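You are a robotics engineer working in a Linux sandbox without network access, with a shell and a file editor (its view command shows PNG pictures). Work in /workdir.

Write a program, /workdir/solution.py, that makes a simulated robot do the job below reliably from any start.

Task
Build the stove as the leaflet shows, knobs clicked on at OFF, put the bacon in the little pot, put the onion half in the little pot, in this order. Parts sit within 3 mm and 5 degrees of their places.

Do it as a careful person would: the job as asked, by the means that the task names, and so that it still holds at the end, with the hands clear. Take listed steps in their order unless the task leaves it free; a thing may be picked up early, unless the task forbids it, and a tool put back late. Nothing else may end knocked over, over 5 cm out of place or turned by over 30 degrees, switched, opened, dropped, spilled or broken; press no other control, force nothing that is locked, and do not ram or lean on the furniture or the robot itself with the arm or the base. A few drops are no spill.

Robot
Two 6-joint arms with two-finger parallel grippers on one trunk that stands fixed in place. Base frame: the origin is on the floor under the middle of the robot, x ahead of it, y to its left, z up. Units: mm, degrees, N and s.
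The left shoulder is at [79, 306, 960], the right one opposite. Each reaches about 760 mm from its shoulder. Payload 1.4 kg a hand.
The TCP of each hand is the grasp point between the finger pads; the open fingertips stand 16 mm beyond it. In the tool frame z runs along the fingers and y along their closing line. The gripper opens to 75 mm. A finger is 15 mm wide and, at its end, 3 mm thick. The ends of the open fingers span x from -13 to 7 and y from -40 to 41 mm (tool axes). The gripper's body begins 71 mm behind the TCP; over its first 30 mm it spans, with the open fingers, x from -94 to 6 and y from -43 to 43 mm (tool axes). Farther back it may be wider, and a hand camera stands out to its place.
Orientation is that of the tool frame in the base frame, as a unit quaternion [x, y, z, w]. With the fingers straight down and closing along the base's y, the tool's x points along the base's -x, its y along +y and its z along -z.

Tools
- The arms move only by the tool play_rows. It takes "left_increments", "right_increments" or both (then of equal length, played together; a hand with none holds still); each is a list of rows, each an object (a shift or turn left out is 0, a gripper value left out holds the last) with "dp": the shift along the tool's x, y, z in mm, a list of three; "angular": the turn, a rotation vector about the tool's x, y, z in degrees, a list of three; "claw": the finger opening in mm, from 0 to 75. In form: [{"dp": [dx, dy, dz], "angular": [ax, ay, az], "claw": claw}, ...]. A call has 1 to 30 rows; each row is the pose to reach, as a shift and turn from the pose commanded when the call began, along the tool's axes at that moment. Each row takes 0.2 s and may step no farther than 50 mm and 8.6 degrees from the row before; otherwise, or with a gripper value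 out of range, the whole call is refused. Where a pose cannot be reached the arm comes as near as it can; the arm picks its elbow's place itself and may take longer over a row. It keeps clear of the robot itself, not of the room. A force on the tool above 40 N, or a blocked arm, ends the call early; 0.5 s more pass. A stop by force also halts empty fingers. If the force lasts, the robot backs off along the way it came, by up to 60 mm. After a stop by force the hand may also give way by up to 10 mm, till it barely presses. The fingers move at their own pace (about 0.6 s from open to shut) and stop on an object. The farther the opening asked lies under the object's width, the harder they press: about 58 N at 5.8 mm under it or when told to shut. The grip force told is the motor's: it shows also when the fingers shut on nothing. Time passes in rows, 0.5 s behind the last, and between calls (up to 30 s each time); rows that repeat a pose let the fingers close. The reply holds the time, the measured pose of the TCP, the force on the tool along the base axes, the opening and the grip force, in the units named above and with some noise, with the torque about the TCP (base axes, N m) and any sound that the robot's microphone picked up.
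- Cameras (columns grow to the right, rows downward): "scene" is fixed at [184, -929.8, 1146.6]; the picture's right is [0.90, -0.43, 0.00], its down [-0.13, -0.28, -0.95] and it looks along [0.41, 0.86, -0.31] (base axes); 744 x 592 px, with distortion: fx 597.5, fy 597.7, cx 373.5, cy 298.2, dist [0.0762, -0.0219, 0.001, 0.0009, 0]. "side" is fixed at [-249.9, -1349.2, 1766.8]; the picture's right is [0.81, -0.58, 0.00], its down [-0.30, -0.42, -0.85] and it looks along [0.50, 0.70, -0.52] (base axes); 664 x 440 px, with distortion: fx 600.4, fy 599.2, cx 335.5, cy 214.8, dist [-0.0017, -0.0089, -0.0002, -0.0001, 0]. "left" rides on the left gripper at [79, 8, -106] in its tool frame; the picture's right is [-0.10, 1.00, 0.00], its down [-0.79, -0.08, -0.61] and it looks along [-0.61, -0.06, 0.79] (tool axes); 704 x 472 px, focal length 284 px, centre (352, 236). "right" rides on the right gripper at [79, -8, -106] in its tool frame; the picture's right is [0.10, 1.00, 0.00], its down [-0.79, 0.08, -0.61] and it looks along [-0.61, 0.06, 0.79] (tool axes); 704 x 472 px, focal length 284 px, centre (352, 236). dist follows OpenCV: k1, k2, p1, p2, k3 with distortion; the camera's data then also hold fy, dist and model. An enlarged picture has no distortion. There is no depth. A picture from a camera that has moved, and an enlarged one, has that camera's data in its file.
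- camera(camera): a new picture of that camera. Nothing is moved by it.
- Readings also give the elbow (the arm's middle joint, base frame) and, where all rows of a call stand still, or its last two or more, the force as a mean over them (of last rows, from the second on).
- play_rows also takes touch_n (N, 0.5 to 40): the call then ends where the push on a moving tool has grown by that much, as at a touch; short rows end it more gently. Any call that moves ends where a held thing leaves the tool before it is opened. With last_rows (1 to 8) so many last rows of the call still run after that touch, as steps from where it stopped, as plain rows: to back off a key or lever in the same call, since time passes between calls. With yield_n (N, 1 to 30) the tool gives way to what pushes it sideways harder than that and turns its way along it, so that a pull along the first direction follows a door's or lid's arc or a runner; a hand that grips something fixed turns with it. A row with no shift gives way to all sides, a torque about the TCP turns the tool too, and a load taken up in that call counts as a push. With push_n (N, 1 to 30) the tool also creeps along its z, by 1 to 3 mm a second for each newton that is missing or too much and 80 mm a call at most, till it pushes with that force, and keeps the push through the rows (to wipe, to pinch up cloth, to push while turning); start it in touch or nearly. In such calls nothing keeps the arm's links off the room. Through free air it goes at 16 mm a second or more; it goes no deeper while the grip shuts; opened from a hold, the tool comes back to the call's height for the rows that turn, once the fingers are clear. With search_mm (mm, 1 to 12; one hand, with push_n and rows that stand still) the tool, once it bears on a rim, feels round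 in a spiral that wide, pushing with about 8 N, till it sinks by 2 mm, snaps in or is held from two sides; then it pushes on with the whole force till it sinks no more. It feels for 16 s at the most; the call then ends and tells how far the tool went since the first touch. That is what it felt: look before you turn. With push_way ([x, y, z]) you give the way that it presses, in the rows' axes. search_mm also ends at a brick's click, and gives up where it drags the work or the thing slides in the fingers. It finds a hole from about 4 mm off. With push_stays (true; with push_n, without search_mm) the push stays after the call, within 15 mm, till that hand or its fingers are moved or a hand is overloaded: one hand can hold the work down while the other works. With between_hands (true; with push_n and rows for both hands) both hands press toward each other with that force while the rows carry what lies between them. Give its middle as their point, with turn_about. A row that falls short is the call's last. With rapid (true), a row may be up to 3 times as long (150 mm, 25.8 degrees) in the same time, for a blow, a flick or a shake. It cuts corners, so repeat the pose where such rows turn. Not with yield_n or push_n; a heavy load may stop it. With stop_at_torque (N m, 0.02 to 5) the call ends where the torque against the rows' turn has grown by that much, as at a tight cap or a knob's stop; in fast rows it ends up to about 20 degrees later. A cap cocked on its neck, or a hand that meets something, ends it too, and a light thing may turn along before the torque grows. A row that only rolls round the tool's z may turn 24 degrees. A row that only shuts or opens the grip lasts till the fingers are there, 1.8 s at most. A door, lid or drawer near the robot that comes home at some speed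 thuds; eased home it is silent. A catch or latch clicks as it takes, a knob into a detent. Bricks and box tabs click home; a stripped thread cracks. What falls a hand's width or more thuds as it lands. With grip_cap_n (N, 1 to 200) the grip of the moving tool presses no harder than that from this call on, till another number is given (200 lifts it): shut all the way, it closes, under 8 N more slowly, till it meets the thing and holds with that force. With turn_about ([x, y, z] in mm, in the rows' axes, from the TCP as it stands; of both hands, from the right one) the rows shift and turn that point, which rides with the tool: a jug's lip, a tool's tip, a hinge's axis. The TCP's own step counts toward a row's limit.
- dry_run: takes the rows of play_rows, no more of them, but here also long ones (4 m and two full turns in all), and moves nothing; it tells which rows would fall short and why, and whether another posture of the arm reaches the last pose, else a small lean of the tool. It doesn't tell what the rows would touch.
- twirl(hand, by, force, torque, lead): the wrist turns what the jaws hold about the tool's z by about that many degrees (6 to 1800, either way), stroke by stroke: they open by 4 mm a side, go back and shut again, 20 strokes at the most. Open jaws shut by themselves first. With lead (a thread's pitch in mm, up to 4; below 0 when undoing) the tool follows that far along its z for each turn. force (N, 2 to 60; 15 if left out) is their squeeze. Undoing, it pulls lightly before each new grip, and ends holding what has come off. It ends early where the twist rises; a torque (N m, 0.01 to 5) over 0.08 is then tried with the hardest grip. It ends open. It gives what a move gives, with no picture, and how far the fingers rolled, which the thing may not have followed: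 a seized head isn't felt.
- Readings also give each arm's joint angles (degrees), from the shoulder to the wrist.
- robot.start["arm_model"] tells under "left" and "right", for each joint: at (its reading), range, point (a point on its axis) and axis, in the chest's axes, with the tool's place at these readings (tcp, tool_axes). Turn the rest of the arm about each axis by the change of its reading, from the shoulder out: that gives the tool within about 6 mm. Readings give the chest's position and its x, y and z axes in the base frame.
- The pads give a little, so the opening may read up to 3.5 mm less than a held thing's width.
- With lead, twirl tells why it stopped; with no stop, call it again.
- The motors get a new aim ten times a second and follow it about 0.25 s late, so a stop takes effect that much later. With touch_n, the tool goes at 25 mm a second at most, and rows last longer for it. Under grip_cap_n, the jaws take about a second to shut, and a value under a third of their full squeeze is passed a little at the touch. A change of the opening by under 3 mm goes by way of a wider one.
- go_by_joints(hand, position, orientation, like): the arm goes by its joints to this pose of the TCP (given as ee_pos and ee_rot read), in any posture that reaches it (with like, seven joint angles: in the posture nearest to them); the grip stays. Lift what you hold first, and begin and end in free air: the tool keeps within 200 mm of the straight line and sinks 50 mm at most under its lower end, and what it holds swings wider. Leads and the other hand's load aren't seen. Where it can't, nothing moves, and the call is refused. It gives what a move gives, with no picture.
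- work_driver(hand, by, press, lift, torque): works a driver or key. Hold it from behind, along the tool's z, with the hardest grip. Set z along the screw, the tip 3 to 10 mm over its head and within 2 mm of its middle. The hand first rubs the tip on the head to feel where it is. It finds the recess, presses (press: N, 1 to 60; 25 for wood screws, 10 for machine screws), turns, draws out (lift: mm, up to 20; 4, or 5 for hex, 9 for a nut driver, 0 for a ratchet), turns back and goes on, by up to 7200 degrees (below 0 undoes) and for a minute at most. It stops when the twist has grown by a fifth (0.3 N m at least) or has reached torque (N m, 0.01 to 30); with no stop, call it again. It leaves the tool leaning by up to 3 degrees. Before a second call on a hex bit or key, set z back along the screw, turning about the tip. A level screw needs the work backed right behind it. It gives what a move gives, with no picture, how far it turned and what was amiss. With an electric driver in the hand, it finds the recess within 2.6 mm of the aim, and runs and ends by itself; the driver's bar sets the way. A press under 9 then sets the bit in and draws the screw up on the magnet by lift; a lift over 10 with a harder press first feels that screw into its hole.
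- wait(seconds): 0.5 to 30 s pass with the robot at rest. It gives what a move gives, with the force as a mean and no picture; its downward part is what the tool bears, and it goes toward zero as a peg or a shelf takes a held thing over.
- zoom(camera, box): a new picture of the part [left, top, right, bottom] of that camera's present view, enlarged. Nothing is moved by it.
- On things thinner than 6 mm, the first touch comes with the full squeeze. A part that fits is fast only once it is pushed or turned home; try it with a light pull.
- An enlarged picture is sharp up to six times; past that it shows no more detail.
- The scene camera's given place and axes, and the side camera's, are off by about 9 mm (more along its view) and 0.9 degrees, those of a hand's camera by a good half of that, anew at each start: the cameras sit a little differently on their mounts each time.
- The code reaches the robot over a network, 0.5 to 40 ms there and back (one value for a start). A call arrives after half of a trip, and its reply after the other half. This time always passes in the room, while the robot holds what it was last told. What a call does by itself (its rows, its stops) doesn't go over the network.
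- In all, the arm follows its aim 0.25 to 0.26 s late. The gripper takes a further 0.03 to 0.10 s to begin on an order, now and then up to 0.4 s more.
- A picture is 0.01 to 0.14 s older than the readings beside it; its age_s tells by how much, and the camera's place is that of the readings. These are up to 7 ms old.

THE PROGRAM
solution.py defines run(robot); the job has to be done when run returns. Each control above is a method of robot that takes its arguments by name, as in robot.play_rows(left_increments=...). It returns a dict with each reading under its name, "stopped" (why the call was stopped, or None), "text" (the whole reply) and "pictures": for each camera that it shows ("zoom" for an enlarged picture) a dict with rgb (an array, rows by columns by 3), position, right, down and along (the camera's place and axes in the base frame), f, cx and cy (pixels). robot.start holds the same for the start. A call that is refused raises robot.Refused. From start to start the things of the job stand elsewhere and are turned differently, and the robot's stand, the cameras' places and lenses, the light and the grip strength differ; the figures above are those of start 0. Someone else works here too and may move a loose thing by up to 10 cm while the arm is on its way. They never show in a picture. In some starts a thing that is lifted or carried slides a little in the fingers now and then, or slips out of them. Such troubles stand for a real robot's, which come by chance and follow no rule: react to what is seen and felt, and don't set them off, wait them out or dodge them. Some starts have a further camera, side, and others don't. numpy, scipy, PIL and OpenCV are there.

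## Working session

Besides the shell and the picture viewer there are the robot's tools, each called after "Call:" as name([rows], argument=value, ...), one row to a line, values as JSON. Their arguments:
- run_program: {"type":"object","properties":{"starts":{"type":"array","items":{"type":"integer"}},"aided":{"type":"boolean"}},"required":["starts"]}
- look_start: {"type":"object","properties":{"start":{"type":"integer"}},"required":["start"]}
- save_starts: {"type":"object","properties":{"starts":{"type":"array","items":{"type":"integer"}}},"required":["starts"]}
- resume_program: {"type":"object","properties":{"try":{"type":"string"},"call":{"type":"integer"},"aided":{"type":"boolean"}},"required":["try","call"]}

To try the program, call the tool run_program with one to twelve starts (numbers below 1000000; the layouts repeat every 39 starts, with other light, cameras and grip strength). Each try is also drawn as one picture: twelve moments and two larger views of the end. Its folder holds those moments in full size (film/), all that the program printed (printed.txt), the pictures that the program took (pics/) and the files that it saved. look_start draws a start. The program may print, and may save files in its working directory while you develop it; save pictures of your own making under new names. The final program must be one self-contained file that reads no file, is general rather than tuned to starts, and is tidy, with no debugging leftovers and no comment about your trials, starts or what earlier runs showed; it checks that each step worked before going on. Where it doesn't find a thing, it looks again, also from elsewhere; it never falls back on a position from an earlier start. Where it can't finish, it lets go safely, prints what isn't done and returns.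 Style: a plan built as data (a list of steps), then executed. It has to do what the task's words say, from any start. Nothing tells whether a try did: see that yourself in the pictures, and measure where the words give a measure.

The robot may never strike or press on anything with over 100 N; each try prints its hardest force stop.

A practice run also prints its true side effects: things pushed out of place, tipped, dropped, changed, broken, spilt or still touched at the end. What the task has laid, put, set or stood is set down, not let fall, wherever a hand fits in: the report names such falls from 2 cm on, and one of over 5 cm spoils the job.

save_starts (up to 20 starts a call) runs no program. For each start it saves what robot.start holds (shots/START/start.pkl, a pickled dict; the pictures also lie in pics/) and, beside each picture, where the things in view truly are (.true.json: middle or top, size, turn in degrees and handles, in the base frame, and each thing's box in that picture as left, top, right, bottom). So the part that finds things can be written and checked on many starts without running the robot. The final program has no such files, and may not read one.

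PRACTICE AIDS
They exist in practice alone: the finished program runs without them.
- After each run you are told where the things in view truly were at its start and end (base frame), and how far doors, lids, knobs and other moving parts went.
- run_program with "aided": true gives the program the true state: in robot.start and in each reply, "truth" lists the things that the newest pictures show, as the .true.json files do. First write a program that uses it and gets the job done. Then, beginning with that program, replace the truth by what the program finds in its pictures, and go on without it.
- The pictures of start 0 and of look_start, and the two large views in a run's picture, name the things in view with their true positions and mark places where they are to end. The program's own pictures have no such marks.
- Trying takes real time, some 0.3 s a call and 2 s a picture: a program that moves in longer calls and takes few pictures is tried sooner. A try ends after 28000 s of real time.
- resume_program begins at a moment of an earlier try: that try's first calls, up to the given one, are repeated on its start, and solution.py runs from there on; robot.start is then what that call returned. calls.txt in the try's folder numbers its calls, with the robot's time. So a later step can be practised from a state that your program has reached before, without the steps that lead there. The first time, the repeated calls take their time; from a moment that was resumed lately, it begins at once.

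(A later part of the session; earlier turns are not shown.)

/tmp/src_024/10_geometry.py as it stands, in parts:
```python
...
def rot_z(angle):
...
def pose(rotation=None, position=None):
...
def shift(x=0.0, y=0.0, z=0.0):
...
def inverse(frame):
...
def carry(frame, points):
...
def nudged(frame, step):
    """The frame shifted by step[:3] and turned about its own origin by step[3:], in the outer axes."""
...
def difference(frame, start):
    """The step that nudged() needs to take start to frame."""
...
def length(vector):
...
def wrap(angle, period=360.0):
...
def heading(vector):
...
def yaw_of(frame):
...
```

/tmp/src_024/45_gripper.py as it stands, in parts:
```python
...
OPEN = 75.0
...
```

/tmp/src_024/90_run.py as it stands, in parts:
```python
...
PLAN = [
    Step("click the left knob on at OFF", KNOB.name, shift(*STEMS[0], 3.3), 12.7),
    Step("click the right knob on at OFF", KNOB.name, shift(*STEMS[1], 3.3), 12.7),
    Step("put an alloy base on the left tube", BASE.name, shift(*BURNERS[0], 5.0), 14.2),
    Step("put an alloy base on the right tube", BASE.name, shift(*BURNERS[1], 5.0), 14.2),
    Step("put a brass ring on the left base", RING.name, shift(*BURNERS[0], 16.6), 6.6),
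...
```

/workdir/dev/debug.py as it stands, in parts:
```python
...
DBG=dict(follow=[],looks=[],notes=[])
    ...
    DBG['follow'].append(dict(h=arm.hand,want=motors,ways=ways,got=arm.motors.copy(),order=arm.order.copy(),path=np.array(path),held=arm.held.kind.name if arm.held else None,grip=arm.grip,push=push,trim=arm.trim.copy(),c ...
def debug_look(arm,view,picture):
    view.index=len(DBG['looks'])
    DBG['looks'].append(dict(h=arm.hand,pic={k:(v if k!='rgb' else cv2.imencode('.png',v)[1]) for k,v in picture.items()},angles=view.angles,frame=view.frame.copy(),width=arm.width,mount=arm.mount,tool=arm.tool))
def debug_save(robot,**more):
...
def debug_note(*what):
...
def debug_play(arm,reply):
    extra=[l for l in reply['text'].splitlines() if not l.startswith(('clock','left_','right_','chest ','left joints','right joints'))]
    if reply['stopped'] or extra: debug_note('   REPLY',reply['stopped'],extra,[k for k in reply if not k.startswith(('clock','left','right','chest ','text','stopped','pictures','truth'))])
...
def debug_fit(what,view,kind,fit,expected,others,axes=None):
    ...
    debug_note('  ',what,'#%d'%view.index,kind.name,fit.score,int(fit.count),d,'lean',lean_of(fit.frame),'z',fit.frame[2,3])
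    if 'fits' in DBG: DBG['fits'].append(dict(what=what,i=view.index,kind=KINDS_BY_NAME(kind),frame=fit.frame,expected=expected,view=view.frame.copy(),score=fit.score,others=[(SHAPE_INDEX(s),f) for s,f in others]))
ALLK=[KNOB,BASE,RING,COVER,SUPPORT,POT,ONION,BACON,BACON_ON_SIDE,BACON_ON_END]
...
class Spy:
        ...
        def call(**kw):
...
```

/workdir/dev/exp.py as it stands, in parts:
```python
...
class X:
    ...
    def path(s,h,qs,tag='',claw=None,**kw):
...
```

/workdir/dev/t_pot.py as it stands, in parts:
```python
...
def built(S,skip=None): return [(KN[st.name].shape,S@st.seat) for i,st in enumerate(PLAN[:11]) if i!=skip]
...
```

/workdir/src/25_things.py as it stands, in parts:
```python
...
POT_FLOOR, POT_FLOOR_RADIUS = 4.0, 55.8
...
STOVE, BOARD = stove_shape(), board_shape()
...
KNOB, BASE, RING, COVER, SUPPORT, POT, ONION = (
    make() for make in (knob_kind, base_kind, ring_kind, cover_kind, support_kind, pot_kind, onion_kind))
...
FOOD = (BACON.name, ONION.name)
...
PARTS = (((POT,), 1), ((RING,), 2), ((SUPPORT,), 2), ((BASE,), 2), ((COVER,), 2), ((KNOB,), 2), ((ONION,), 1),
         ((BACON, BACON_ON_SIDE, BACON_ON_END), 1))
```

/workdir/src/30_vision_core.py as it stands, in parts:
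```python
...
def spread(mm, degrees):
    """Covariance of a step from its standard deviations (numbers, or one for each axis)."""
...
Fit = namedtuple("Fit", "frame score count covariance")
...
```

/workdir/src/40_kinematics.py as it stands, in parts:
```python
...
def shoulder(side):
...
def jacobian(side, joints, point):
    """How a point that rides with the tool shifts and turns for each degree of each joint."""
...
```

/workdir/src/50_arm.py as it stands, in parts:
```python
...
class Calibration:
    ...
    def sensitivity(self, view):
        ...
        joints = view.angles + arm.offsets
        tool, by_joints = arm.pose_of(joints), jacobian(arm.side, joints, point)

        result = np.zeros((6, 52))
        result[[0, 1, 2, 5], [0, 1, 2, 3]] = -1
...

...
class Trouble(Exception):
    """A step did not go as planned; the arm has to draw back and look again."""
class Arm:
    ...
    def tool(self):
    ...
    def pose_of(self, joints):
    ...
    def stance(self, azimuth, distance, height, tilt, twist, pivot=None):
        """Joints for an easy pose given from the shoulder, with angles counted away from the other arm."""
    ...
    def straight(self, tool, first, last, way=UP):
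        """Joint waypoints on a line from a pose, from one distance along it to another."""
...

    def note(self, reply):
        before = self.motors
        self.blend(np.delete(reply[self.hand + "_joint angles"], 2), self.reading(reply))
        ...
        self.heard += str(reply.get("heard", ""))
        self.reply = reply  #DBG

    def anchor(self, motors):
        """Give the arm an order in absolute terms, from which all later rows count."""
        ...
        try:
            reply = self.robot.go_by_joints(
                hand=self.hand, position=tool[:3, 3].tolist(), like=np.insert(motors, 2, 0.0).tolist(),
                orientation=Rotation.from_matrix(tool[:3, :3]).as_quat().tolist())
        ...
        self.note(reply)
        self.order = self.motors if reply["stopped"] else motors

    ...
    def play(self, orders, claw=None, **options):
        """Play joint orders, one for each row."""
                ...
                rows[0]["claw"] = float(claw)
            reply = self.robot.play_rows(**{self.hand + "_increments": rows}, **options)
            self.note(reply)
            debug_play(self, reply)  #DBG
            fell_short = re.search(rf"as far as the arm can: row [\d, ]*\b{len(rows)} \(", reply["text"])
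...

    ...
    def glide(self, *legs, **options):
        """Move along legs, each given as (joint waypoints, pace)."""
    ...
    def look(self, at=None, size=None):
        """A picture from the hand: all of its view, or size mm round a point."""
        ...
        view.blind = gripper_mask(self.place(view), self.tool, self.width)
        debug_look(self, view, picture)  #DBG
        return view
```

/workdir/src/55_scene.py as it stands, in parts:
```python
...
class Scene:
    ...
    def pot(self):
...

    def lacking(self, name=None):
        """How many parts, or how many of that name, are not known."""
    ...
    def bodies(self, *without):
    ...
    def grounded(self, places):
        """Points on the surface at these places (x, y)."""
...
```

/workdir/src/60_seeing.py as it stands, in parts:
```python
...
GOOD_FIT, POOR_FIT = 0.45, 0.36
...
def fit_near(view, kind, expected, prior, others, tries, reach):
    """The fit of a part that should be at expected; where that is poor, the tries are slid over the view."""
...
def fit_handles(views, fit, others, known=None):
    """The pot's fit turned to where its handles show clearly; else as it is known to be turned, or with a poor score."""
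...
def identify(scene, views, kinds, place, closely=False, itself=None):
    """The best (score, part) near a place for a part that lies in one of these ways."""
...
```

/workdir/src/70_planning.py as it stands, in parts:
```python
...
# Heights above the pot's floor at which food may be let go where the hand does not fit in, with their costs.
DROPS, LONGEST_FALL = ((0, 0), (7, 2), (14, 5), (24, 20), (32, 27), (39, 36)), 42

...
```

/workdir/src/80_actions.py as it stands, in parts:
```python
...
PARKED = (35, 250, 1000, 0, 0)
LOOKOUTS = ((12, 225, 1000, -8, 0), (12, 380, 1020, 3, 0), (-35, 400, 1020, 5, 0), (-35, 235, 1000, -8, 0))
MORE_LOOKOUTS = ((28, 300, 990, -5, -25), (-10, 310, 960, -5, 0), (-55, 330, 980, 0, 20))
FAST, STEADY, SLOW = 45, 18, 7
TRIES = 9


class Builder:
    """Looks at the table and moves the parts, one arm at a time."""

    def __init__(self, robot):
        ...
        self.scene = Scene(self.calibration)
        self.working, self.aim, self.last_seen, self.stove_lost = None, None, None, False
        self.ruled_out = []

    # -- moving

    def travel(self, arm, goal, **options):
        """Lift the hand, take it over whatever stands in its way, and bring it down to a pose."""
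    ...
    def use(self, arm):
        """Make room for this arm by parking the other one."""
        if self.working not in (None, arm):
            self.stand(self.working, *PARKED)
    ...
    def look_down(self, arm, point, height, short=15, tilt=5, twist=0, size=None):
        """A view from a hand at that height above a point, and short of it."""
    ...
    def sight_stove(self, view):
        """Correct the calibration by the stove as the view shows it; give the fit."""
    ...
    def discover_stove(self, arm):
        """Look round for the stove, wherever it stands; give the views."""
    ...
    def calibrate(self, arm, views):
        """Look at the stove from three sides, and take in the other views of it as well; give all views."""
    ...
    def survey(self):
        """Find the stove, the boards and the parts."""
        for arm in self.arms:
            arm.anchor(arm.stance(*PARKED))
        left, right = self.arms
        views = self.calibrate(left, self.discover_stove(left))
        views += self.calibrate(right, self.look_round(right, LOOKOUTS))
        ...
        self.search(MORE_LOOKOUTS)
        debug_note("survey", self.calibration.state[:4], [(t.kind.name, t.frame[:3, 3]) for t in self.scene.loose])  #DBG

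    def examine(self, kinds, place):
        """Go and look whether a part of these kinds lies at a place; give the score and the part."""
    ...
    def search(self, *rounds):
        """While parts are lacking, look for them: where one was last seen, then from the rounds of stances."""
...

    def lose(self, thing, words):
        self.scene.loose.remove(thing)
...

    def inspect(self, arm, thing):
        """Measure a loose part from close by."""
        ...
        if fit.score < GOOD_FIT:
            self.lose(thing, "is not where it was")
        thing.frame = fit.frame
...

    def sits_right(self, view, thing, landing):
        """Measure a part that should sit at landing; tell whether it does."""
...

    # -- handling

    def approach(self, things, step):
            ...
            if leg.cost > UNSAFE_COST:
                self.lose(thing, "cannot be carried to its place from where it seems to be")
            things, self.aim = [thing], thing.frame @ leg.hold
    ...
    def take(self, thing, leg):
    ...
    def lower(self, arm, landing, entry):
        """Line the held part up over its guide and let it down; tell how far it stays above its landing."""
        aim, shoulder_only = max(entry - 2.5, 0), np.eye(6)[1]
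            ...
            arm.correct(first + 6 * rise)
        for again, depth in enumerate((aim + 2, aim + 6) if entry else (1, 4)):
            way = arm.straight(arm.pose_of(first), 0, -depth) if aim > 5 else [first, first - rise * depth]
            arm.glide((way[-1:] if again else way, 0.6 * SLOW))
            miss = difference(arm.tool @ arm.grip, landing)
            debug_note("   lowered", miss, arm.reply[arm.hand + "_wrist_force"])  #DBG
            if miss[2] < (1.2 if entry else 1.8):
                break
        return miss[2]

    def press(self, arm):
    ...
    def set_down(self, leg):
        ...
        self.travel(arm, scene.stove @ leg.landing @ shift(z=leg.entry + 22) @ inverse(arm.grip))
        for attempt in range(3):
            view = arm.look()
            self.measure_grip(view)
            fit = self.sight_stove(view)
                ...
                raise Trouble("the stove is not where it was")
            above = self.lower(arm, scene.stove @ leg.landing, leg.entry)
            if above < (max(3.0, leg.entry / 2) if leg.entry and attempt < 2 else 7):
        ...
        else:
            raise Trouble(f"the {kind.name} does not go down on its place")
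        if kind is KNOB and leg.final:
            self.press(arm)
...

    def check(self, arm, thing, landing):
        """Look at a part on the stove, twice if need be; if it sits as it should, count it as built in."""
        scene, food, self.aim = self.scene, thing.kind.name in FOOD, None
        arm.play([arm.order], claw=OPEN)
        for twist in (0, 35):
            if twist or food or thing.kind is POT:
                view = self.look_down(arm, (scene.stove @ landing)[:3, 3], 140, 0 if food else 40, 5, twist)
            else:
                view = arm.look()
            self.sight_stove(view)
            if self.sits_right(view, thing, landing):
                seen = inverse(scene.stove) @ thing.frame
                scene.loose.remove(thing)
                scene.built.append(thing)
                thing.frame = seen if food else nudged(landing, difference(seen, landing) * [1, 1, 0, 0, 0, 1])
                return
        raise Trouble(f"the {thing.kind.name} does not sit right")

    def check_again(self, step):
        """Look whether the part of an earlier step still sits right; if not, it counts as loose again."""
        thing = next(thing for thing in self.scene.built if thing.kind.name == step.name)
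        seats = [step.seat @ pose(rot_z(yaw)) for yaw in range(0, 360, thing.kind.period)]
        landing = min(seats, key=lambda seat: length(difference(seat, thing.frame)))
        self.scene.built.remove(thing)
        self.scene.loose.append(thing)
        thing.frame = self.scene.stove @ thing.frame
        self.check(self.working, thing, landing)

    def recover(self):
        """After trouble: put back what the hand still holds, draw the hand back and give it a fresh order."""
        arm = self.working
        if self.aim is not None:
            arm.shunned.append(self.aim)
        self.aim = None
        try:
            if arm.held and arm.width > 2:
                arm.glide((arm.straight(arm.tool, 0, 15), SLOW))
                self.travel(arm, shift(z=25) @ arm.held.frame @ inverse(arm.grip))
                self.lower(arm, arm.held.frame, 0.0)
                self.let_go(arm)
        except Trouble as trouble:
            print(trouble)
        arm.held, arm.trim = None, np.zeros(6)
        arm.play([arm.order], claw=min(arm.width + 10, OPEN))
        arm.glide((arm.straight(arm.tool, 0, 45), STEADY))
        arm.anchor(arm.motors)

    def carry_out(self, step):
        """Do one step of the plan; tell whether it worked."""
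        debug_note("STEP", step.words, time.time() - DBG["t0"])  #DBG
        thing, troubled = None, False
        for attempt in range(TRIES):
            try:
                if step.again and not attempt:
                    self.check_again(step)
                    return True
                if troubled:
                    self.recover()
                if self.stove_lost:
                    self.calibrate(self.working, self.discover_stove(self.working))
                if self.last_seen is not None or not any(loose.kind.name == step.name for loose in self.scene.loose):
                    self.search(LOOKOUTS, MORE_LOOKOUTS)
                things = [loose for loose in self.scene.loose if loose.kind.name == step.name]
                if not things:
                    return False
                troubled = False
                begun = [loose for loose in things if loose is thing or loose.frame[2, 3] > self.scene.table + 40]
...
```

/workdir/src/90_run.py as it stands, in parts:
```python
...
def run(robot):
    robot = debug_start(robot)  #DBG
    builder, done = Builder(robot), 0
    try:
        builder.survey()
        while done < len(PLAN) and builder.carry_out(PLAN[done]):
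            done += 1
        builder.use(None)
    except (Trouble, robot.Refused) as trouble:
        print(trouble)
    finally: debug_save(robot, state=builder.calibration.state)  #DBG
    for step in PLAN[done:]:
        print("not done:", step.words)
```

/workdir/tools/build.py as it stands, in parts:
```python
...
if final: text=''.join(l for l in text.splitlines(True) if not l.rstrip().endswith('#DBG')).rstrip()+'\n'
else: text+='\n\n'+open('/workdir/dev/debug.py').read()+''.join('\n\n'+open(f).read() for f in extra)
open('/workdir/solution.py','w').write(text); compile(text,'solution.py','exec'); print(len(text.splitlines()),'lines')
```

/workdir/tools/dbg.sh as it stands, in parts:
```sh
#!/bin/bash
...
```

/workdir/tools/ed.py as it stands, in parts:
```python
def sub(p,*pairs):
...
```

```bash
cd /workdir; python - <<'E'
import sys; sys.path.insert(0,'tools')
from ed import sub
sub('70_planning.py',("((0, 0), (7, 2), (14, 5), (24, 20), (32, 27), (39, 36))","((0, 0), (7, 2), (13, 4), (17, 8), (24, 24), (32, 30), (39, 38))"))
sub('50_arm.py',
(("        try:\n            reply = self.robot.go_by_joints","        self.order = self.motors if reply[\"stopped\"] else motors"),'''        reply = self.call(self.robot.go_by_joints, hand=self.hand, like=np.insert(motors, 2, 0.0).tolist(),
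                          position=tool[:3, 3].tolist(), orientation=Rotation.from_matrix(tool[:3, :3]).as_quat().tolist())
'''),
(("    def note(self, reply):","        before = self.motors"),'''    def call(self, control, **arguments):
        """Use a control that moves the arm, and take in the readings that it gives."""
        try:
            reply = control(**arguments)
        except self.robot.Refused as refusal:
            raise Trouble(f"the {self.hand} arm cannot move: {refusal}") from refusal
'''),
('''        self.reply = reply  #DBG
''','''        self.reply = reply  #DBG
        return reply
'''),
('''self.robot.play_rows(**{self.hand + "_increments": rows}, **options)
            self.note(reply)
''','''self.call(self.robot.play_rows, **{self.hand + "_increments": rows}, **options)
'''),
('''jacobian(arm.side, joints, point)

        result''','''jacobian(arm.side, joints, point)
        result'''),
("debug_look(self, view, picture)","debug_look(self, view, picture, reply)"))
sub('80_actions.py',
("TRIES = 9\n","TRIES = 9\n\n# Where a part is aimed, outward and sideways of its place, each time that it has not found its guide.\nPROBES = ((0, 0, 0), (0, 0, 0), (-1.8, 0, 0), (1.8, 0, 0), (0, 1.8, 0), (0, -1.8, 0))\n"),
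("self.ruled_out = []\n\n    # -- moving","self.ruled_out, self.begun, self.troubled = [], None, False\n\n    # -- moving"),
(("    def lose(","    def inspect("),'''    def forget(self, thing):
        """Count a part as lacking, to be looked for round its last place."""
        self.scene.loose.remove(thing)
        self.last_seen, self.aim = self.scene.grounded(thing.frame[None, :2, 3])[0], None

'''),
('''            self.lose(thing, "is not where it was")''','''            self.forget(thing)
            raise Trouble(f"the {kind.name} is not where it was")'''),
('''                self.lose(thing, "cannot be carried to its place from where it seems to be")''','''                self.forget(thing)
                raise Trouble(f"the {thing.kind.name} cannot be carried to its place from where it seems to be")'''),
(("    def sits_right(","    # -- handling"),'''    def find_food(self, view, thing, landing):
        """Measure a piece of food that should lie at landing; tell whether it is in the pot."""
        scene, kinds = self.scene, next(kinds for kinds, _ in PARTS if kinds[0].name == thing.kind.name)
        score, seen = identify(scene, [view], kinds, scene.grounded((scene.stove @ landing)[None, :2, 3])[0], True, thing)
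        debug_fit("check", view, seen.kind, Fit(seen.frame, score, 0, None), scene.stove @ landing, [])  #DBG
        if score > POOR_FIT:
            thing.kind, thing.frame = seen.kind, seen.frame
        return score > POOR_FIT and length((seen.frame - scene.stove @ scene.pot.frame)[:2, 3]) < POT_FLOOR_RADIUS

    def measure_seat(self, view, thing, landing):
        """Measure a part that should sit at landing; give how far it is off, or None if it does not show there."""
        kind, scene = thing.kind, self.scene
        place, others = scene.stove @ landing, [(STOVE, scene.stove), *scene.bodies(thing)]
        tries = [place @ pose(rot_z(yaw)) for yaw in ((0, -8, 8) if kind.period else (0,))]
        fit = fit_near(view, kind, place, spread(2.5, (3, 3, 4)), others, tries, 15)
        if kind is POT:
            fit = fit_handles([view], fit, others)
        debug_fit("check", view, kind, fit, place, others, scene.stove)  #DBG
        if fit.score < GOOD_FIT:
            return None
        thing.frame = fit.frame
        off = difference(inverse(scene.stove) @ fit.frame, landing)
        return np.r_[off[:5], wrap(off[5], kind.period) if kind.period else 0.0]

'''),
('"""Line the held part up over its guide and let it down; tell how far it stays above its landing."""','"""Line the held part up over its guide and let it down; give how far it stays off its landing."""'),
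('''        for again, depth in enumerate((aim + 2, aim + 6) if entry else (1, 4)):
            way = arm.straight(arm.pose_of(first), 0, -depth) if aim > 5 else [first, first - rise * depth]
            arm.glide((way[-1:] if again else way, 0.6 * SLOW))
            miss = difference(arm.tool @ arm.grip, landing)
            debug_note("   lowered", miss, arm.reply[arm.hand + "_wrist_force"])  #DBG
            if miss[2] < (1.2 if entry else 1.8):
                break
        return miss[2]
''','''        misses = []
        for depth in (aim + 2, aim + 6) if entry else (1, 4):
            way = arm.straight(arm.pose_of(first), 0, -depth) if aim > 5 else [first, first - rise * depth]
            arm.glide((way[-1:] if misses else way, 0.6 * SLOW))
            misses.append(difference(arm.tool @ arm.grip, landing))
            debug_note("   lowered", misses[-1], arm.reply[arm.hand + "_wrist_force"])  #DBG
            if misses[-1][2] < (1.2 if entry else 1.8):
                break
        return np.r_[misses[0][:2], misses[-1][2]]
'''),
(("        for attempt in range(3):\n            view = arm.look()","            view = arm.look()\n            self.measure_grip"),'''        miss, outward = np.zeros(3), rot_z(heading(self.aim[:3, 3] - shoulder(arm.side)))
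        for probe in PROBES if leg.entry else PROBES[:2]:
'''),
(("            above = self.lower(arm, scene.stove @ leg.landing","        else:\n            raise Trouble(f\"the {kind.name} does not go down"),'''            aside = outward @ probe - 0.6 * miss * [1, 1, 0]
            miss = self.lower(arm, shift(*aside) @ scene.stove @ leg.landing, leg.entry)
            if miss[2] < (max(3.0, leg.entry / 2) if leg.entry and probe != PROBES[-1] else 7):
                break
            arm.glide((arm.straight(arm.tool, 0, leg.entry + 22 - miss[2]), STEADY))
'''),
(("    def check(self","    def check_again("),'''    def check(self, arm, thing, landing):
        """Look at a part on the stove, from up to three sides; if it sits as it should, count it as built in."""
        scene, kind, self.aim, offs = self.scene, thing.kind, None, []
        arm.play([arm.order], claw=OPEN)
        for twist in (0, 35, -35):
            if twist or kind.name in (POT.name, *FOOD):
                view = self.look_down(arm, (scene.stove @ landing)[:3, 3], 140, 0 if kind.name in FOOD else 40, 5, twist)
            else:
                view = arm.look()
            self.sight_stove(view)
            if kind.name in FOOD:
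                if self.find_food(view, thing, landing):
                    return scene.build_in(thing, inverse(scene.stove) @ thing.frame)
            elif (off := self.measure_seat(view, thing, landing)) is not None:
                offs.append(off)
                off = np.mean(offs[-2:], 0)
                misfit = max(length(off[:2]) / 2.2, abs(off[2]) / 2.7, length(off[3:5]) / 3.5, abs(off[5]) / 3.8)
                if kind is KNOB or misfit < (0.7 if len(offs) == 1 and twist >= 0 else 1):
                    return scene.build_in(thing, nudged(landing, off * [1, 1, 0, 0, 0, 1]))
                if len(offs) > 1 and misfit > 1.5:
                    break
        raise Trouble(f"the {kind.name} does not sit right")

'''),
(("        self.check(self.working, thing, landing)",None),'''        self.check(self.working, thing, landing)

    def recover(self):
        """After trouble: put back what the hand still holds, draw the hand back and give it a fresh order."""
        arm = self.working
        if self.aim is not None:
            arm.shunned.append(self.aim)
        self.aim = None
        if arm.held and arm.width < 2:
            arm.held.frame = arm.tool @ arm.grip
            self.forget(arm.held)
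        elif arm.held:
            try:
                arm.glide((arm.straight(arm.tool, 0, 15), SLOW))
                self.travel(arm, shift(z=25) @ arm.held.frame @ inverse(arm.grip))
                self.lower(arm, arm.held.frame, 0.0)
                self.let_go(arm)
            except Trouble as trouble:
                print(trouble)
        arm.held, arm.trim = None, np.zeros(6)
        arm.play([arm.order], claw=min(arm.width + 10, OPEN))
        arm.glide((arm.straight(arm.tool, 0, 45), STEADY))
        arm.anchor(arm.motors)

    def persist(self, action, *arguments):
        """Repeat an action till it tells whether it has worked, and recover from each trouble on the way."""
        for _ in range(TRIES):
            try:
                if self.troubled:
                    self.recover()
                    self.troubled = False
                if (outcome := action(*arguments)) is not None:
                    return outcome
            except Trouble as trouble:
                print(trouble)
                debug_note("TROUBLE", trouble)  #DBG
                self.troubled = True
        return False

    def work_on(self, step):
        """Take a step of the plan one carry further; tell whether it is done, or None while it goes on."""
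        scene = self.scene
        if step.again and any(thing.kind.name == step.name for thing in scene.built):
            self.check_again(step)
            return True
        if self.stove_lost:
            self.calibrate(self.working, self.discover_stove(self.working))
        if self.last_seen is not None or not any(loose.kind.name == step.name for loose in scene.loose):
            self.search(LOOKOUTS, MORE_LOOKOUTS)
        things = [loose for loose in scene.loose if loose.kind.name == step.name]
        if not things:
            return False
        begun = [loose for loose in things if loose is self.begun or loose.frame[2, 3] > scene.table + 40]
        thing, leg = self.approach(begun or things, step)
        self.begun = thing
        self.take(thing, leg)
        self.set_down(leg)
        if leg.final:
            self.check(leg.arm, thing, leg.landing)
            return True
        thing.frame = pose(rot_z(yaw_of(thing.frame)), scene.grounded(thing.frame[None, :2, 3])[0])
        return None

    def retire(self):
        """Park the working arm."""
        self.use(None)
        return True


'''),
('''        for arm in self.arms:
            arm.anchor(arm.stance(*PARKED))
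''','''        for arm in self.arms:
            arm.anchor(arm.stance(*PARKED))
        self.scene.loose = []
'''),
('''for t in self.scene.loose])  #DBG
''','''for t in self.scene.loose])  #DBG
        return True
'''),
('''self.working, self.aim, self.last_seen, self.stove_lost = None, None, None, False''','''self.working, self.aim, self.last_seen, self.stove_lost = self.arms[0], None, None, False'''),
('''        if self.working not in (None, arm):''','''        if self.working is not arm:'''),
)
sub('55_scene.py',("    def lacking(",'''    def build_in(self, thing, seat):
        self.loose.remove(thing)
        self.built.append(thing)
        thing.frame = seat

    def lacking('''))
sub('90_run.py',(("    builder, done = ","    for step in PLAN[done:]"),'''    builder, done = Builder(robot), 0
    if builder.persist(builder.survey):
        while done < len(PLAN) and builder.persist(builder.work_on, PLAN[done]):
            done += 1
            debug_note("STEP done", done, time.time() - DBG["t0"])  #DBG
    builder.persist(builder.retire)
    debug_save(robot, state=builder.calibration.state)  #DBG
'''))
E
python - <<'E'
p='/workdir/dev/debug.py'; s=open(p).read()
s=s.replace("def debug_look(arm,view,picture):\n","def debug_look(arm,view,picture,reply):\n    view.truth=reply.get('truth')\n")
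s=s.replace("mount=arm.mount,tool=arm.tool))","mount=arm.mount,tool=arm.tool,truth=view.truth))")
s=s.replace("extra=[l for l in reply['text'].splitlines() if not l.startswith(('clock','left_','right_','chest ','left joints','right joints'))]","extra=[l for l in reply['text'].splitlines() if not l.startswith(('clock','left_','right_','chest ','left joints','right joints','stops so far','truth'))]")
s=s.replace("    if 'fits' in DBG:","    if what=='check' and getattr(view,'truth',None): debug_truth(view.truth,kind,fit,expected,axes)\n    if 'fits' in DBG:")
s+='''TRUE_NAMES={'alloy base':'alloy ring base','black cover':'black flame cover','brass ring':'brass flame ring','knob':'stove knob'}
def debug_truth(T,kind,fit,expected,stove):
    try:
        if isinstance(T,dict): T=T.get('things',T)
        st=[t for t in T if t['name']=='table stove'][0]; S=pose(rot_z(st['yaw']),(*st['centre'][:2],792))
        if stove is None: return
        want=inverse(stove)@expected
        c=[(carry(inverse(S),t['centre'])-want[:3,3],t) for t in T if t['name']==TRUE_NAMES.get(kind.name,kind.name)]
        d,t=min(c,key=lambda p:length(p[0][:2]))
        debug_note('      TRUE',kind.name,d[:2],'z',t['centre'][2],'yaw',float(wrap(t['yaw']-st['yaw']-yaw_of(want),kind.period or 1)),'tilt',t['tilt'])
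    except Exception as e: debug_note('      no truth',repr(e))
'''
open(p,'w').write(s)
E
grep -n "def use" -A6 src/80_actions.py; cat tools/build.py
```

```text
54:    def use(self, arm):
55-        """Make room for this arm by parking the other one."""
56-        if self.working is not arm:
57-            self.stand(self.working, *PARKED)
58-        self.working = arm
59-
60-    # -- looking
import glob,sys
final='final' in sys.argv
extra=[a for a in sys.argv[1:] if a.endswith('.py')]
text=''.join(open(f).read() for f in sorted(glob.glob('/workdir/src/*.py')))
if final: text=''.join(l for l in text.splitlines(True) if not l.rstrip().endswith('#DBG')).rstrip()+'\n'
else: text+='\n\n'+open('/workdir/dev/debug.py').read()+''.join('\n\n'+open(f).read() for f in extra)
open('/workdir/solution.py','w').write(text); compile(text,'solution.py','exec'); print(len(text.splitlines()),'lines')
```

```bash
cd /workdir; python - <<'E'
import sys; sys.path.insert(0,'tools')
from ed import sub
sub('90_run.py',('''            debug_note("STEP done", done, time.time() - DBG["t0"])  #DBG\n''',''),('''    debug_save(robot, state=builder.calibration.state)  #DBG\n''',''))
sub('80_actions.py',('''        scene = self.scene
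        if step.again''','''        scene = self.scene
        debug_note("STEP", step.words, time.time() - DBG["t0"])  #DBG
        if step.again'''))
open('/workdir/dev/debug.py','a').write('''_run=run
def run(robot):
    try: _run(robot)
    finally: debug_save(robot)
''')
E
python tools/build.py; python -m pyflakes solution.py 2>&1 | head
```

```text
2071 lines
python3.13: No module named pyflakes
```

Call:
run_program(starts=[0,2,1,5,16,6], aided=true)

```text
start 0: the program ran to its end; ended at 1117 s after 539 calls; force stops 0; side effects: none; picture: runs/025_start0/film.png
truly, at the start (base frame, mm): table stove middle [632.0, 75.0, 775.0], turned -88.0 degrees; alloy ring base middle [485.0, 305.0, 758.0], turned -90.0 degrees; brass flame ring middle [456.0, 82.0, 746.0], turned -32.0 degrees; black flame cover middle [498.0, -145.0, 756.0], turned 89.0 degrees; pan support middle [478.0, 448.0, 774.0], turned -69.0 degrees; alloy ring base middle [466.0, 210.0, 749.0], turned 96.0 degrees; brass flame ring middle [465.0, -63.0, 746.0], turned 143.0 degrees; black flame cover middle [605.0, -153.0, 756.0], turned 65.0 degrees; pan support middle [670.0, 448.0, 774.0], turned -45.0 degrees; little pot middle [693.0, -379.0, 776.0], turned 139.0 degrees; stove knob middle [449.0, -246.0, 762.0], turned 13.0 degrees; stove knob middle [525.0, -262.0, 762.0], turned 9.0 degrees; bacon middle [417.0, -318.0, 758.0], turned 14.0 degrees; little pot top [693.0, -375.0, 752.0], turned -41.0 degrees; onion half middle [541.0, -363.0, 763.0], turned -166.0 degrees; stove grate board middle [600.0, 390.0, 759.0], turned -90.0 degrees
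truly, at the end (base frame, mm): table stove middle [632.0, 75.0, 775.0], turned -88.0 degrees; alloy ring base middle [656.0, 158.0, 806.0], turned -98.0 degrees; brass flame ring middle [656.0, 157.0, 815.0], turned -18.0 degrees; black flame cover middle [656.0, 157.0, 823.0], turned 111.0 degrees; pan support middle [663.0, -4.0, 817.0], turned -87.0 degrees; alloy ring base middle [662.0, -6.0, 806.0], turned 57.0 degrees; brass flame ring middle [662.0, -6.0, 815.0], turned 145.0 degrees; black flame cover middle [662.0, -5.0, 823.0], turned 68.0 degrees; pan support middle [656.0, 159.0, 817.0], turned -88.0 degrees; little pot middle [661.0, -7.0, 870.0], turned 89.0 degrees; stove knob middle [554.0, 118.0, 809.0], turned -86.0 degrees; stove knob middle [558.0, 28.0, 809.0], turned -88.0 degrees; bacon middle [688.0, -14.0, 859.0], turned 115.0 degrees; little pot top [661.0, -7.0, 846.0], turned -91.0 degrees; onion half middle [541.0, -363.0, 763.0], turned -166.0 degrees; stove grate board middle [600.0, 390.0, 759.0], turned -90.0 degrees
the right arm did not get there: stopped in row 2 (right hand): the arm was blocked; the commanded pose is now the measured one
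the fingers did not close on the brass ring
the brass ring is not where it was
the little pot does not sit right
the little pot does not sit right
the bacon does not sit right
the bacon cannot be carried to its place from where it seems to be
the bacon cannot be carried to its place from where it seems to be
the bacon cannot be carried to its place from where it seems to be
the bacon cannot be carried to its place from where it seems to be
the bacon cannot be carried to its place from where it seems to be
the bacon cannot be carried to its place from where it seems to be
the bacon cannot be carried to its place from where it seems to be
the bacon cannot be carried to its place from where it seems to be
not done: put the bacon in the little pot
not done: put the onion half in the little pot
not done: see that the little pot still sits right

start 2: the program ran to its end; ended at 240 s after 113 calls; force stops 0; side effects: none; picture: runs/025_start2/film.png
truly, at the start (base frame, mm): table stove middle [418.0, 173.0, 775.0], turned 93.0 degrees; alloy ring base middle [285.0, 405.0, 758.0], turned -90.0 degrees; brass flame ring middle [513.0, 398.0, 755.0], turned -46.0 degrees; black flame cover middle [235.0, -198.0, 755.0], turned -121.0 degrees; pan support middle [282.0, 549.0, 774.0], turned -175.0 degrees; alloy ring base middle [377.0, 405.0, 758.0], turned -90.0 degrees; brass flame ring middle [237.0, 158.0, 746.0], turned -59.0 degrees; black flame cover middle [462.0, -48.0, 756.0], turned -90.0 degrees; pan support middle [470.0, 548.0, 774.0], turned -45.0 degrees; little pot middle [468.0, -188.0, 777.0], turned -90.0 degrees; stove knob middle [232.0, -117.0, 760.0], turned 58.0 degrees; stove knob middle [343.0, -128.0, 762.0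], turned -90.0 degrees; bacon middle [258.0, -317.0, 753.0], turned -105.0 degrees; little pot top [468.0, -188.0, 753.0], turned 90.0 degrees; onion half middle [350.0, -266.0, 763.0], turned -143.0 degrees; stove grate board middle [400.0, 490.0, 759.0], turned -90.0 degrees
truly, at the end (base frame, mm): table stove middle [418.0, 173.0, 775.0], turned 93.0 degrees; alloy ring base middle [285.0, 405.0, 758.0], turned -90.0 degrees; brass flame ring middle [513.0, 398.0, 755.0], turned -46.0 degrees; black flame cover middle [235.0, -198.0, 755.0], turned -121.0 degrees; pan support middle [282.0, 549.0, 774.0], turned -175.0 degrees; alloy ring base middle [377.0, 405.0, 758.0], turned -90.0 degrees; brass flame ring middle [237.0, 158.0, 746.0], turned -59.0 degrees; black flame cover middle [462.0, -48.0, 756.0], turned -90.0 degrees; pan support middle [470.0, 548.0, 774.0], turned -45.0 degrees; little pot middle [468.0, -188.0, 777.0], turned -90.0 degrees; stove knob middle [232.0, -117.0, 760.0], turned 58.0 degrees; stove knob middle [496.0, 132.0, 809.0], turned 93.0 degrees; bacon middle [258.0, -317.0, 753.0], turned -105.0 degrees; little pot top [468.0, -188.0, 753.0], turned 90.0 degrees; onion half middle [350.0, -266.0, 763.0], turned -143.0 degrees; stove grate board middle [400.0, 490.0, 759.0], turned -90.0 degrees
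the knob cannot be carried to its place from where it seems to be
the knob cannot be carried to its place from where it seems to be
the knob cannot be carried to its place from where it seems to be
the knob cannot be carried to its place from where it seems to be
the knob cannot be carried to its place from where it seems to be
the knob cannot be carried to its place from where it seems to be
the knob cannot be carried to its place from where it seems to be
the knob cannot be carried to its place from where it seems to be
the knob cannot be carried to its place from where it seems to be
not done: click the right knob on at OFF
not done: put an alloy base on the left tube
not done: put an alloy base on the right tube
not done: put a brass ring on the left base
not done: put a brass ring on the right base
not done: put a black cover on the left ring
not done: put a black cover on the right ring
not done: put a pan support round the left burner
not done: put a pan support round the right burner
not done: put the little pot on the right support
not done: put the bacon in the little pot
not done: put the onion half in the little pot
not done: see that the little pot still sits right

start 1: the program ran to its end; ended at 610 s after 286 calls; force stops 0; side effects: onion half was let fall 2 cm into its place; picture: runs/025_start1/film.png
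truly, at the start (base frame, mm): table stove middle [535.0, 125.0, 775.0], turned -90.0 degrees; alloy ring base middle [326.0, 353.0, 755.0], turned -108.0 degrees; brass flame ring middle [580.0, 355.0, 755.0], turned -90.0 degrees; black flame cover middle [616.0, -178.0, 756.0], turned 180.0 degrees; pan support middle [364.0, 513.0, 774.0], turned 49.0 degrees; alloy ring base middle [373.0, 138.0, 749.0], turned -172.0 degrees; brass flame ring middle [360.0, 16.0, 746.0], turned 4.0 degrees; black flame cover middle [562.0, -98.0, 756.0], turned -90.0 degrees; pan support middle [552.0, 474.0, 774.0], turned 176.0 degrees; little pot middle [573.0, -289.0, 777.0], turned -2.0 degrees; stove knob middle [318.0, -197.0, 753.0], turned -144.0 degrees; stove knob middle [482.0, -164.0, 762.0], turned -78.0 degrees; bacon middle [351.0, -269.0, 762.0], turned 69.0 degrees; little pot top [573.0, -289.0, 753.0], turned 178.0 degrees; onion half middle [441.0, -330.0, 760.0], turned 92.0 degrees; stove grate board middle [500.0, 440.0, 759.0], turned -90.0 degrees
truly, at the end (base frame, mm): table stove middle [535.0, 125.0, 775.0], turned -90.0 degrees; alloy ring base middle [563.0, 43.0, 806.0], turned -97.0 degrees; brass flame ring middle [562.0, 207.0, 815.0], turned -100.0 degrees; black flame cover middle [563.0, 43.0, 823.0], turned -130.0 degrees; pan support middle [563.0, 44.0, 817.0], turned 1.0 degrees; alloy ring base middle [562.0, 207.0, 806.0], turned -172.0 degrees; brass flame ring middle [562.0, 43.0, 815.0], turned 9.0 degrees; black flame cover middle [561.0, 206.0, 823.0], turned -90.0 degrees; pan support middle [563.0, 207.0, 817.0], turned 90.0 degrees; little pot middle [562.0, 42.0, 870.0], turned 87.0 degrees; stove knob middle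 [459.0, 170.0, 809.0], turned -89.0 degrees; stove knob middle [459.0, 80.0, 809.0], turned -91.0 degrees; bacon middle [586.0, 62.0, 859.0], turned 40.0 degrees; little pot top [562.0, 42.0, 846.0], turned -93.0 degrees; onion half middle [573.0, 13.0, 860.0], turned 147.0 degrees; stove grate board middle [500.0, 440.0, 759.0], turned -90.0 degrees
the brass ring is not where it was

start 5: the program ran to its end; ended at 561 s after 285 calls; force stops 0; side effects: none; picture: runs/025_start5/film.png
truly, at the start (base frame, mm): table stove middle [535.0, 275.0, 775.0], turned -90.0 degrees; alloy ring base middle [360.0, 299.0, 749.0], turned -110.0 degrees; brass flame ring middle [341.0, 398.0, 746.0], turned 134.0 degrees; black flame cover middle [517.0, 29.0, 756.0], turned 27.0 degrees; pan support middle [378.0, 702.0, 772.0], turned 146.0 degrees; alloy ring base middle [564.0, 508.0, 758.0], turned -178.0 degrees; brass flame ring middle [382.0, -158.0, 755.0], turned -90.0 degrees; black flame cover middle [622.0, 2.0, 756.0], turned -101.0 degrees; pan support middle [570.0, 648.0, 774.0], turned -45.0 degrees; little pot middle [583.0, -139.0, 777.0], turned -145.0 degrees; stove knob middle [353.0, -33.0, 762.0], turned -138.0 degrees; stove knob middle [447.0, -40.0, 762.0], turned -91.0 degrees; bacon middle [314.0, -93.0, 755.0], turned -85.0 degrees; little pot top [583.0, -139.0, 753.0], turned 35.0 degrees; onion half middle [450.0, -127.0, 763.0], turned -91.0 degrees; little pot board middle [504.0, -53.0, 759.0], turned -91.0 degrees
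truly, at the end (base frame, mm): table stove middle [535.0, 275.0, 775.0], turned -90.0 degrees; alloy ring base middle [562.0, 357.0, 806.0], turned -100.0 degrees; brass flame ring middle [563.0, 356.0, 815.0], turned 114.0 degrees; black flame cover middle [563.0, 356.0, 823.0], turned 68.0 degrees; pan support middle [562.0, 358.0, 817.0], turned 180.0 degrees; alloy ring base middle [563.0, 193.0, 806.0], turned 142.0 degrees; brass flame ring middle [562.0, 192.0, 815.0], turned -49.0 degrees; black flame cover middle [562.0, 192.0, 823.0], turned -101.0 degrees; pan support middle [562.0, 194.0, 817.0], turned -90.0 degrees; little pot middle [561.0, 193.0, 870.0], turned -89.0 degrees; stove knob middle [459.0, 320.0, 809.0], turned -92.0 degrees; stove knob middle [459.0, 230.0, 809.0], turned -90.0 degrees; bacon middle [588.0, 189.0, 861.0], turned -21.0 degrees; little pot top [561.0, 193.0, 846.0], turned 91.0 degrees; onion half middle [543.0, 198.0, 860.0], turned -50.0 degrees; stove grate board middle [500.0, 590.0, 759.0], turned -90.0 degrees
the fingers did not get round the little pot

start 16: the program ran to its end; ended at 728 s after 324 calls; force stops 0; side effects: none; picture: runs/025_start16/film.png
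truly, at the start (base frame, mm): table stove middle [435.0, 125.0, 775.0], turned -90.0 degrees; alloy ring base middle [335.0, 356.0, 758.0], turned 56.0 degrees; brass flame ring middle [259.0, 184.0, 746.0], turned -121.0 degrees; black flame cover middle [265.0, -379.0, 747.0], turned 12.0 degrees; pan support middle [289.0, 511.0, 774.0], turned -44.0 degrees; alloy ring base middle [265.0, 76.0, 749.0], turned -79.0 degrees; brass flame ring middle [522.0, -102.0, 755.0], turned -14.0 degrees; black flame cover middle [391.0, -150.0, 756.0], turned -179.0 degrees; pan support middle [447.0, 514.0, 774.0], turned -44.0 degrees; little pot middle [486.0, -295.0, 777.0], turned 39.0 degrees; stove knob middle [219.0, -217.0, 753.0], turned 105.0 degrees; stove knob middle [324.0, -160.0, 762.0], turned -8.0 degrees; bacon middle [278.0, -248.0, 762.0], turned 44.0 degrees; little pot top [486.0, -295.0, 753.0], turned -141.0 degrees; onion half middle [348.0, -265.0, 763.0], turned -90.0 degrees; little pot board middle [400.0, -190.0, 759.0], turned -90.0 degrees
truly, at the end (base frame, mm): table stove middle [435.0, 125.0, 775.0], turned -90.0 degrees; alloy ring base middle [463.0, 43.0, 806.0], turned 17.0 degrees; brass flame ring middle [463.0, 206.0, 815.0], turned -51.0 degrees; black flame cover middle [463.0, 41.0, 823.0], turned -7.0 degrees; pan support middle [463.0, 44.0, 817.0], turned -90.0 degrees; alloy ring base middle [463.0, 207.0, 806.0], turned -29.0 degrees; brass flame ring middle [463.0, 42.0, 815.0], turned 26.0 degrees; black flame cover middle [463.0, 206.0, 823.0], turned -139.0 degrees; pan support middle [463.0, 207.0, 817.0], turned -90.0 degrees; little pot middle [464.0, 44.0, 870.0], turned 90.0 degrees; stove knob middle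 [359.0, 80.0, 809.0], turned -91.0 degrees; stove knob middle [359.0, 170.0, 809.0], turned -90.0 degrees; bacon middle [484.0, 62.0, 859.0], turned 40.0 degrees; little pot top [464.0, 44.0, 846.0], turned -90.0 degrees; onion half middle [450.0, 30.0, 860.0], turned -50.0 degrees; stove grate board middle [379.0, 454.0, 759.0], turned -89.0 degrees
the fingers did not get round the knob
the fingers did not get round the knob
no hold on the knob was found

start 6: the program ran to its end; ended at 692 s after 345 calls; force stops 0; side effects: onion half was let fall 2 cm into its place; picture: runs/025_start6/film.png
truly, at the start (base frame, mm): table stove middle [585.0, 125.0, 775.0], turned -90.0 degrees; alloy ring base middle [404.0, 451.0, 758.0], turned 175.0 degrees; brass flame ring middle [413.0, 199.0, 746.0], turned -123.0 degrees; black flame cover middle [416.0, -35.0, 749.0], turned -51.0 degrees; pan support middle [418.0, 571.0, 771.0], turned 88.0 degrees; alloy ring base middle [464.0, 363.0, 758.0], turned -62.0 degrees; brass flame ring middle [401.0, 89.0, 746.0], turned -81.0 degrees; black flame cover middle [556.0, -386.0, 747.0], turned 111.0 degrees; pan support middle [612.0, 589.0, 772.0], turned 38.0 degrees; little pot middle [627.0, -240.0, 777.0], turned -109.0 degrees; stove knob middle [365.0, -121.0, 753.0], turned 94.0 degrees; stove knob middle [510.0, -132.0, 762.0], turned -160.0 degrees; bacon middle [375.0, -297.0, 759.0], turned 34.0 degrees; little pot top [627.0, -240.0, 753.0], turned 71.0 degrees; onion half middle [408.0, -204.0, 763.0], turned -107.0 degrees; little pot board middle [550.0, -190.0, 759.0], turned -90.0 degrees
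truly, at the end (base frame, mm): table stove middle [585.0, 125.0, 775.0], turned -90.0 degrees; alloy ring base middle [613.0, 207.0, 806.0], turned 144.0 degrees; brass flame ring middle [614.0, 43.0, 815.0], turned -133.0 degrees; black flame cover middle [613.0, 206.0, 823.0], turned 18.0 degrees; pan support middle [612.0, 208.0, 817.0], turned 0.0 degrees; alloy ring base middle [614.0, 43.0, 806.0], turned -93.0 degrees; brass flame ring middle [613.0, 207.0, 815.0], turned -61.0 degrees; black flame cover middle [615.0, 42.0, 823.0], turned 151.0 degrees; pan support middle [613.0, 44.0, 817.0], turned 0.0 degrees; little pot middle [613.0, 44.0, 870.0], turned -92.0 degrees; stove knob middle [509.0, 80.0, 809.0], turned -91.0 degrees; stove knob middle [509.0, 170.0, 809.0], turned -93.0 degrees; bacon middle [640.0, 36.0, 859.0], turned 68.0 degrees; little pot top [613.0, 44.0, 846.0], turned 88.0 degrees; onion half middle [598.0, 45.0, 860.0], turned -68.0 degrees; stove grate board middle [550.0, 440.0, 759.0], turned -90.0 degrees
truly, parts that move: green mailer front wall turns from 90 (shut) to 0 (open) degrees: 0 at the start, 0 to 0 on the way, 0 at the end
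the knob did not click
the black cover does not sit right
the right arm did not get there: stopped in row 23 (right hand): the arm was blocked; the commanded pose is now the measured one
the right arm did not get there: stopped in row 14 (right hand): the held thing left the tool; the commanded pose is now the measured one
```

```bash
cd /workdir; F='line up\|take miss\|candidate\|REPLY None\| push\| stove\|STEP'; tools/dbg.sh 025_start0 "STEP put the little pot" 300 150 | grep -v "$F" | head -44; echo ==2;  tools/dbg.sh 025_start2 "survey" 300 150 | grep -v "$F" | head -14
```

```text
 leg little pot right 23.38 tilt 44.00 final False [-6.39 64. 56.13 17.7 72.2 -4.17] [21.45 58.52 64.69 33.05 127.14 53.06]
 inspect #70 little pot 0.65 291 [-2.52 -5.07 4.68 0.05 0.15 -0.59] lean 10.14 z 753.75
 leg little pot right 20.74 tilt 41.00 final False [-6.71 66.44 48.45 26.16 72.59 -4.89] [25.06 56.21 67.45 37.19 125.97 58.49]
 gripped 4.70 3.50 57.90 [1.98 -0.99 1.77 -0.51 -0.79 -0.21]
 in hand #71 little pot 0.57 250 [0.01 2.55 1.73 0.04 -0.93 3.88] lean 2.90 z 766.25
 lowered [0.77 0.14 4.03 0.15 -0.22 -0.09] (-1.60 -0.80 -1.50)
 lowered [0.72 0.08 3.65 0.14 -0.18 -0.1 ] (-5.10 -3.00 -1.00)
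 leg little pot right 9.11 tilt 53.00 final True [13.47 31.63 126.11 -26.79 69.16 -16.46] [28.17 59.15 49.59 19.85 78.92 -8. ]
 inspect #72 little pot 0.62 280 [-0.15 0.97 4.04 -0.07 0.39 -0. ] lean 0.40 z 753.25
 leg little pot right 6.77 tilt 53.00 final True [13.61 30.89 125.52 -25.1 69.25 -16.35] [28.17 59.15 49.59 19.85 78.92 -8. ]
 gripped 4.80 3.50 58.40 [1.47 0.13 1.59 0.09 -0.68 -0.35]
 in hand #73 little pot 0.50 202 [1.97 3.36 1.4 -2.95 -1.15 2.43] lean 3.95 z 864.69
 lowered [0.12 0.12 -0.65 0.24 -0.17 -0.32] (-5.80 -3.70 -4.00)
 check #74 little pot 0.59 276 [0.06 1.52 -0.01 -0.22 -0.16 -5.04] lean 0.27 z 845.48
 no truth KeyError('centre')
 check #75 little pot 0.64 234 [1.44 2.48 0.8 0.99 -0.28 -6.8 ] lean 1.03 z 846.15
 no truth KeyError('centre')
TROUBLE the little pot does not sit right
 leg little pot right 9.39 tilt 53.00 final True [28.66 59.15 50.34 18.25 81.13 -7.3 ] [27.1 58.66 50.6 20.21 74.11 -12.01]
 inspect #76 little pot 0.61 254 [-3.35 0.97 -0.42 0.08 1.51 -0.01] lean 0.58 z 845.74
 leg little pot right 7.39 tilt 53.00 final True [28.64 60.06 47.68 21.19 80.63 -6.68] [27.1 58.66 50.6 20.21 74.11 -12.01]
 gripped 4.90 3.50 58.00 [3.02 -1.13 -0.71 -0.28 -0.66 -0.71]
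 in hand #77 little pot 0.53 200 [3.13 4.34 -0.44 -0.73 -1.74 3.22] lean 3.72 z 860.12
 lowered [-0.26 0.26 -1.06 0.18 -0.01 -0.24] (-7.00 -2.50 -3.20)
 check #78 little pot 0.60 272 [0.43 0.28 0.05 -0.26 -0.31 -3.49] lean 0.40 z 845.28
 no truth KeyError('centre')
 check #79 little pot 0.60 233 [1.5 1.79 0.81 0.94 -0.23 -4.9 ] lean 0.97 z 845.99
 no truth KeyError('centre')
 check #80 little pot 0.49 237 [0.52 -0.52 0.17 -0.12 -0.53 -4.58] lean 0.54 z 845.23
 no truth KeyError('centre')
TROUBLE the little pot does not sit right
 leg little pot right 9.58 tilt 53.00 final True [28.3 59.49 49.12 20.45 78.87 -8.71] [27.13 58.73 50.65 20.09 74.12 -12.06]
 inspect #81 little pot 0.69 263 [-1.45 -0.89 0.27 0.32 0.53 0.62] lean 0.68 z 845.50
 leg little pot right 7.33 tilt 53.00 final True [27.97 59.18 49.34 20.87 77.8 -8.89] [27.13 58.73 50.65 20.09 74.12 -12.06]
 gripped 4.20 3.50 58.60 [-0.16 0.73 0.37 -0.02 -0.34 0.56]
 in hand #82 little pot 0.49 185 [4.5 5.1 1.78 -1.28 -0.2 5.08] lean 5.19 z 861.54
 lowered [-0.86 -0.46 -1.54 0.18 0.54 -0.12] (-4.70 -2.10 -3.90)
 check #83 little pot 0.58 280 [1. -0.28 -0.02 -0.29 -0.16 -2.88] lean 0.33 z 844.97
 no truth KeyError('centre')
 check #84 little pot 0.63 235 [2.09 1.38 0.67 1.03 -0.06 -3.75] lean 1.03 z 845.63
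 no truth KeyError('centre')
 leg bacon right 24.17 tilt 44.00 final True [13.5 28.88 134.35 -3.27 137.51 88.86] [26.76 63.59 49.13 7.48 99.46 -1.37]
 inspect #85 bacon 0.67 223 [-3.33 -0.21 2.35 2.96 6.57 0.61] lean 14.45 z 747.39
 leg bacon right 21.28 tilt 44.00 final True [11.1 28.03 129.22 7. 132.51 86.74] [26.76 63.59 49.13 7.48 99.46 -1.37]
==2
survey [395.93 181.62 799.18 94.33] ((little pot [456.66 -175.07 756.65]) (brass ring [215.46 162.64 748.32]) (brass ring [483.75 408.17 759.97]) (pan
 leg knob left 6.70 tilt 0.00 final True [63.92 58.11 63.75 57.46 89.51 -96.59] [17.73 50.65 68.34 61.33 89.7 41.87]
 inspect #15 knob 0.78 227 [0.34 -5.56 -2.76 0.25 -0.3 1.55] lean 0.64 z 756.36
 leg knob left 4.51 tilt 0.00 final True [64.34 60.26 60.3 58.87 89.91 -94.63] [17.73 50.65 68.34 61.33 89.7 41.87]
 gripped 30.60 32 59.50 [-0.5 -0.56 -0.46 0.31 -0.36 0.12]
 in hand #16 knob 0.70 169 [0.92 0.04 0.45 -0.16 0.3 0.67] lean 0.57 z 835.80
 lowered [0.51 -0.74 -0.63 -0.26 -0.33 0.06] (-4.20 1.20 2.40)
 check #17 knob 0.72 226 [-0.43 -0.58 -0.06 0.36 0.34 0.9 ] lean 0.49 z 799.47
 TRUE knob [-0.03 0.25] z 809.00 yaw 0.00 tilt 0
 leg knob right 385.58 tilt 45.00 final False [38.63 30.22 120.67 40.58 81.84 33.53] [65.06 60.64 84.91 73.75 113.14 -26.7 ]
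TROUBLE the knob cannot be carried to its place from where it seems to be
 examine #20 knob 0.77 0 [-0.21 4.58 -0.23 -14.19 -29.96 54.92] lean 31.86 z 752.00
 leg knob right 264.90 tilt 45.00 final False [35.78 30.74 122.86 35.37 78.56 37.3 ] [65.07 61.1 84.81 73.4 113.14 -26.7 ]
TROUBLE the knob cannot be carried to its place from where it seems to be
```

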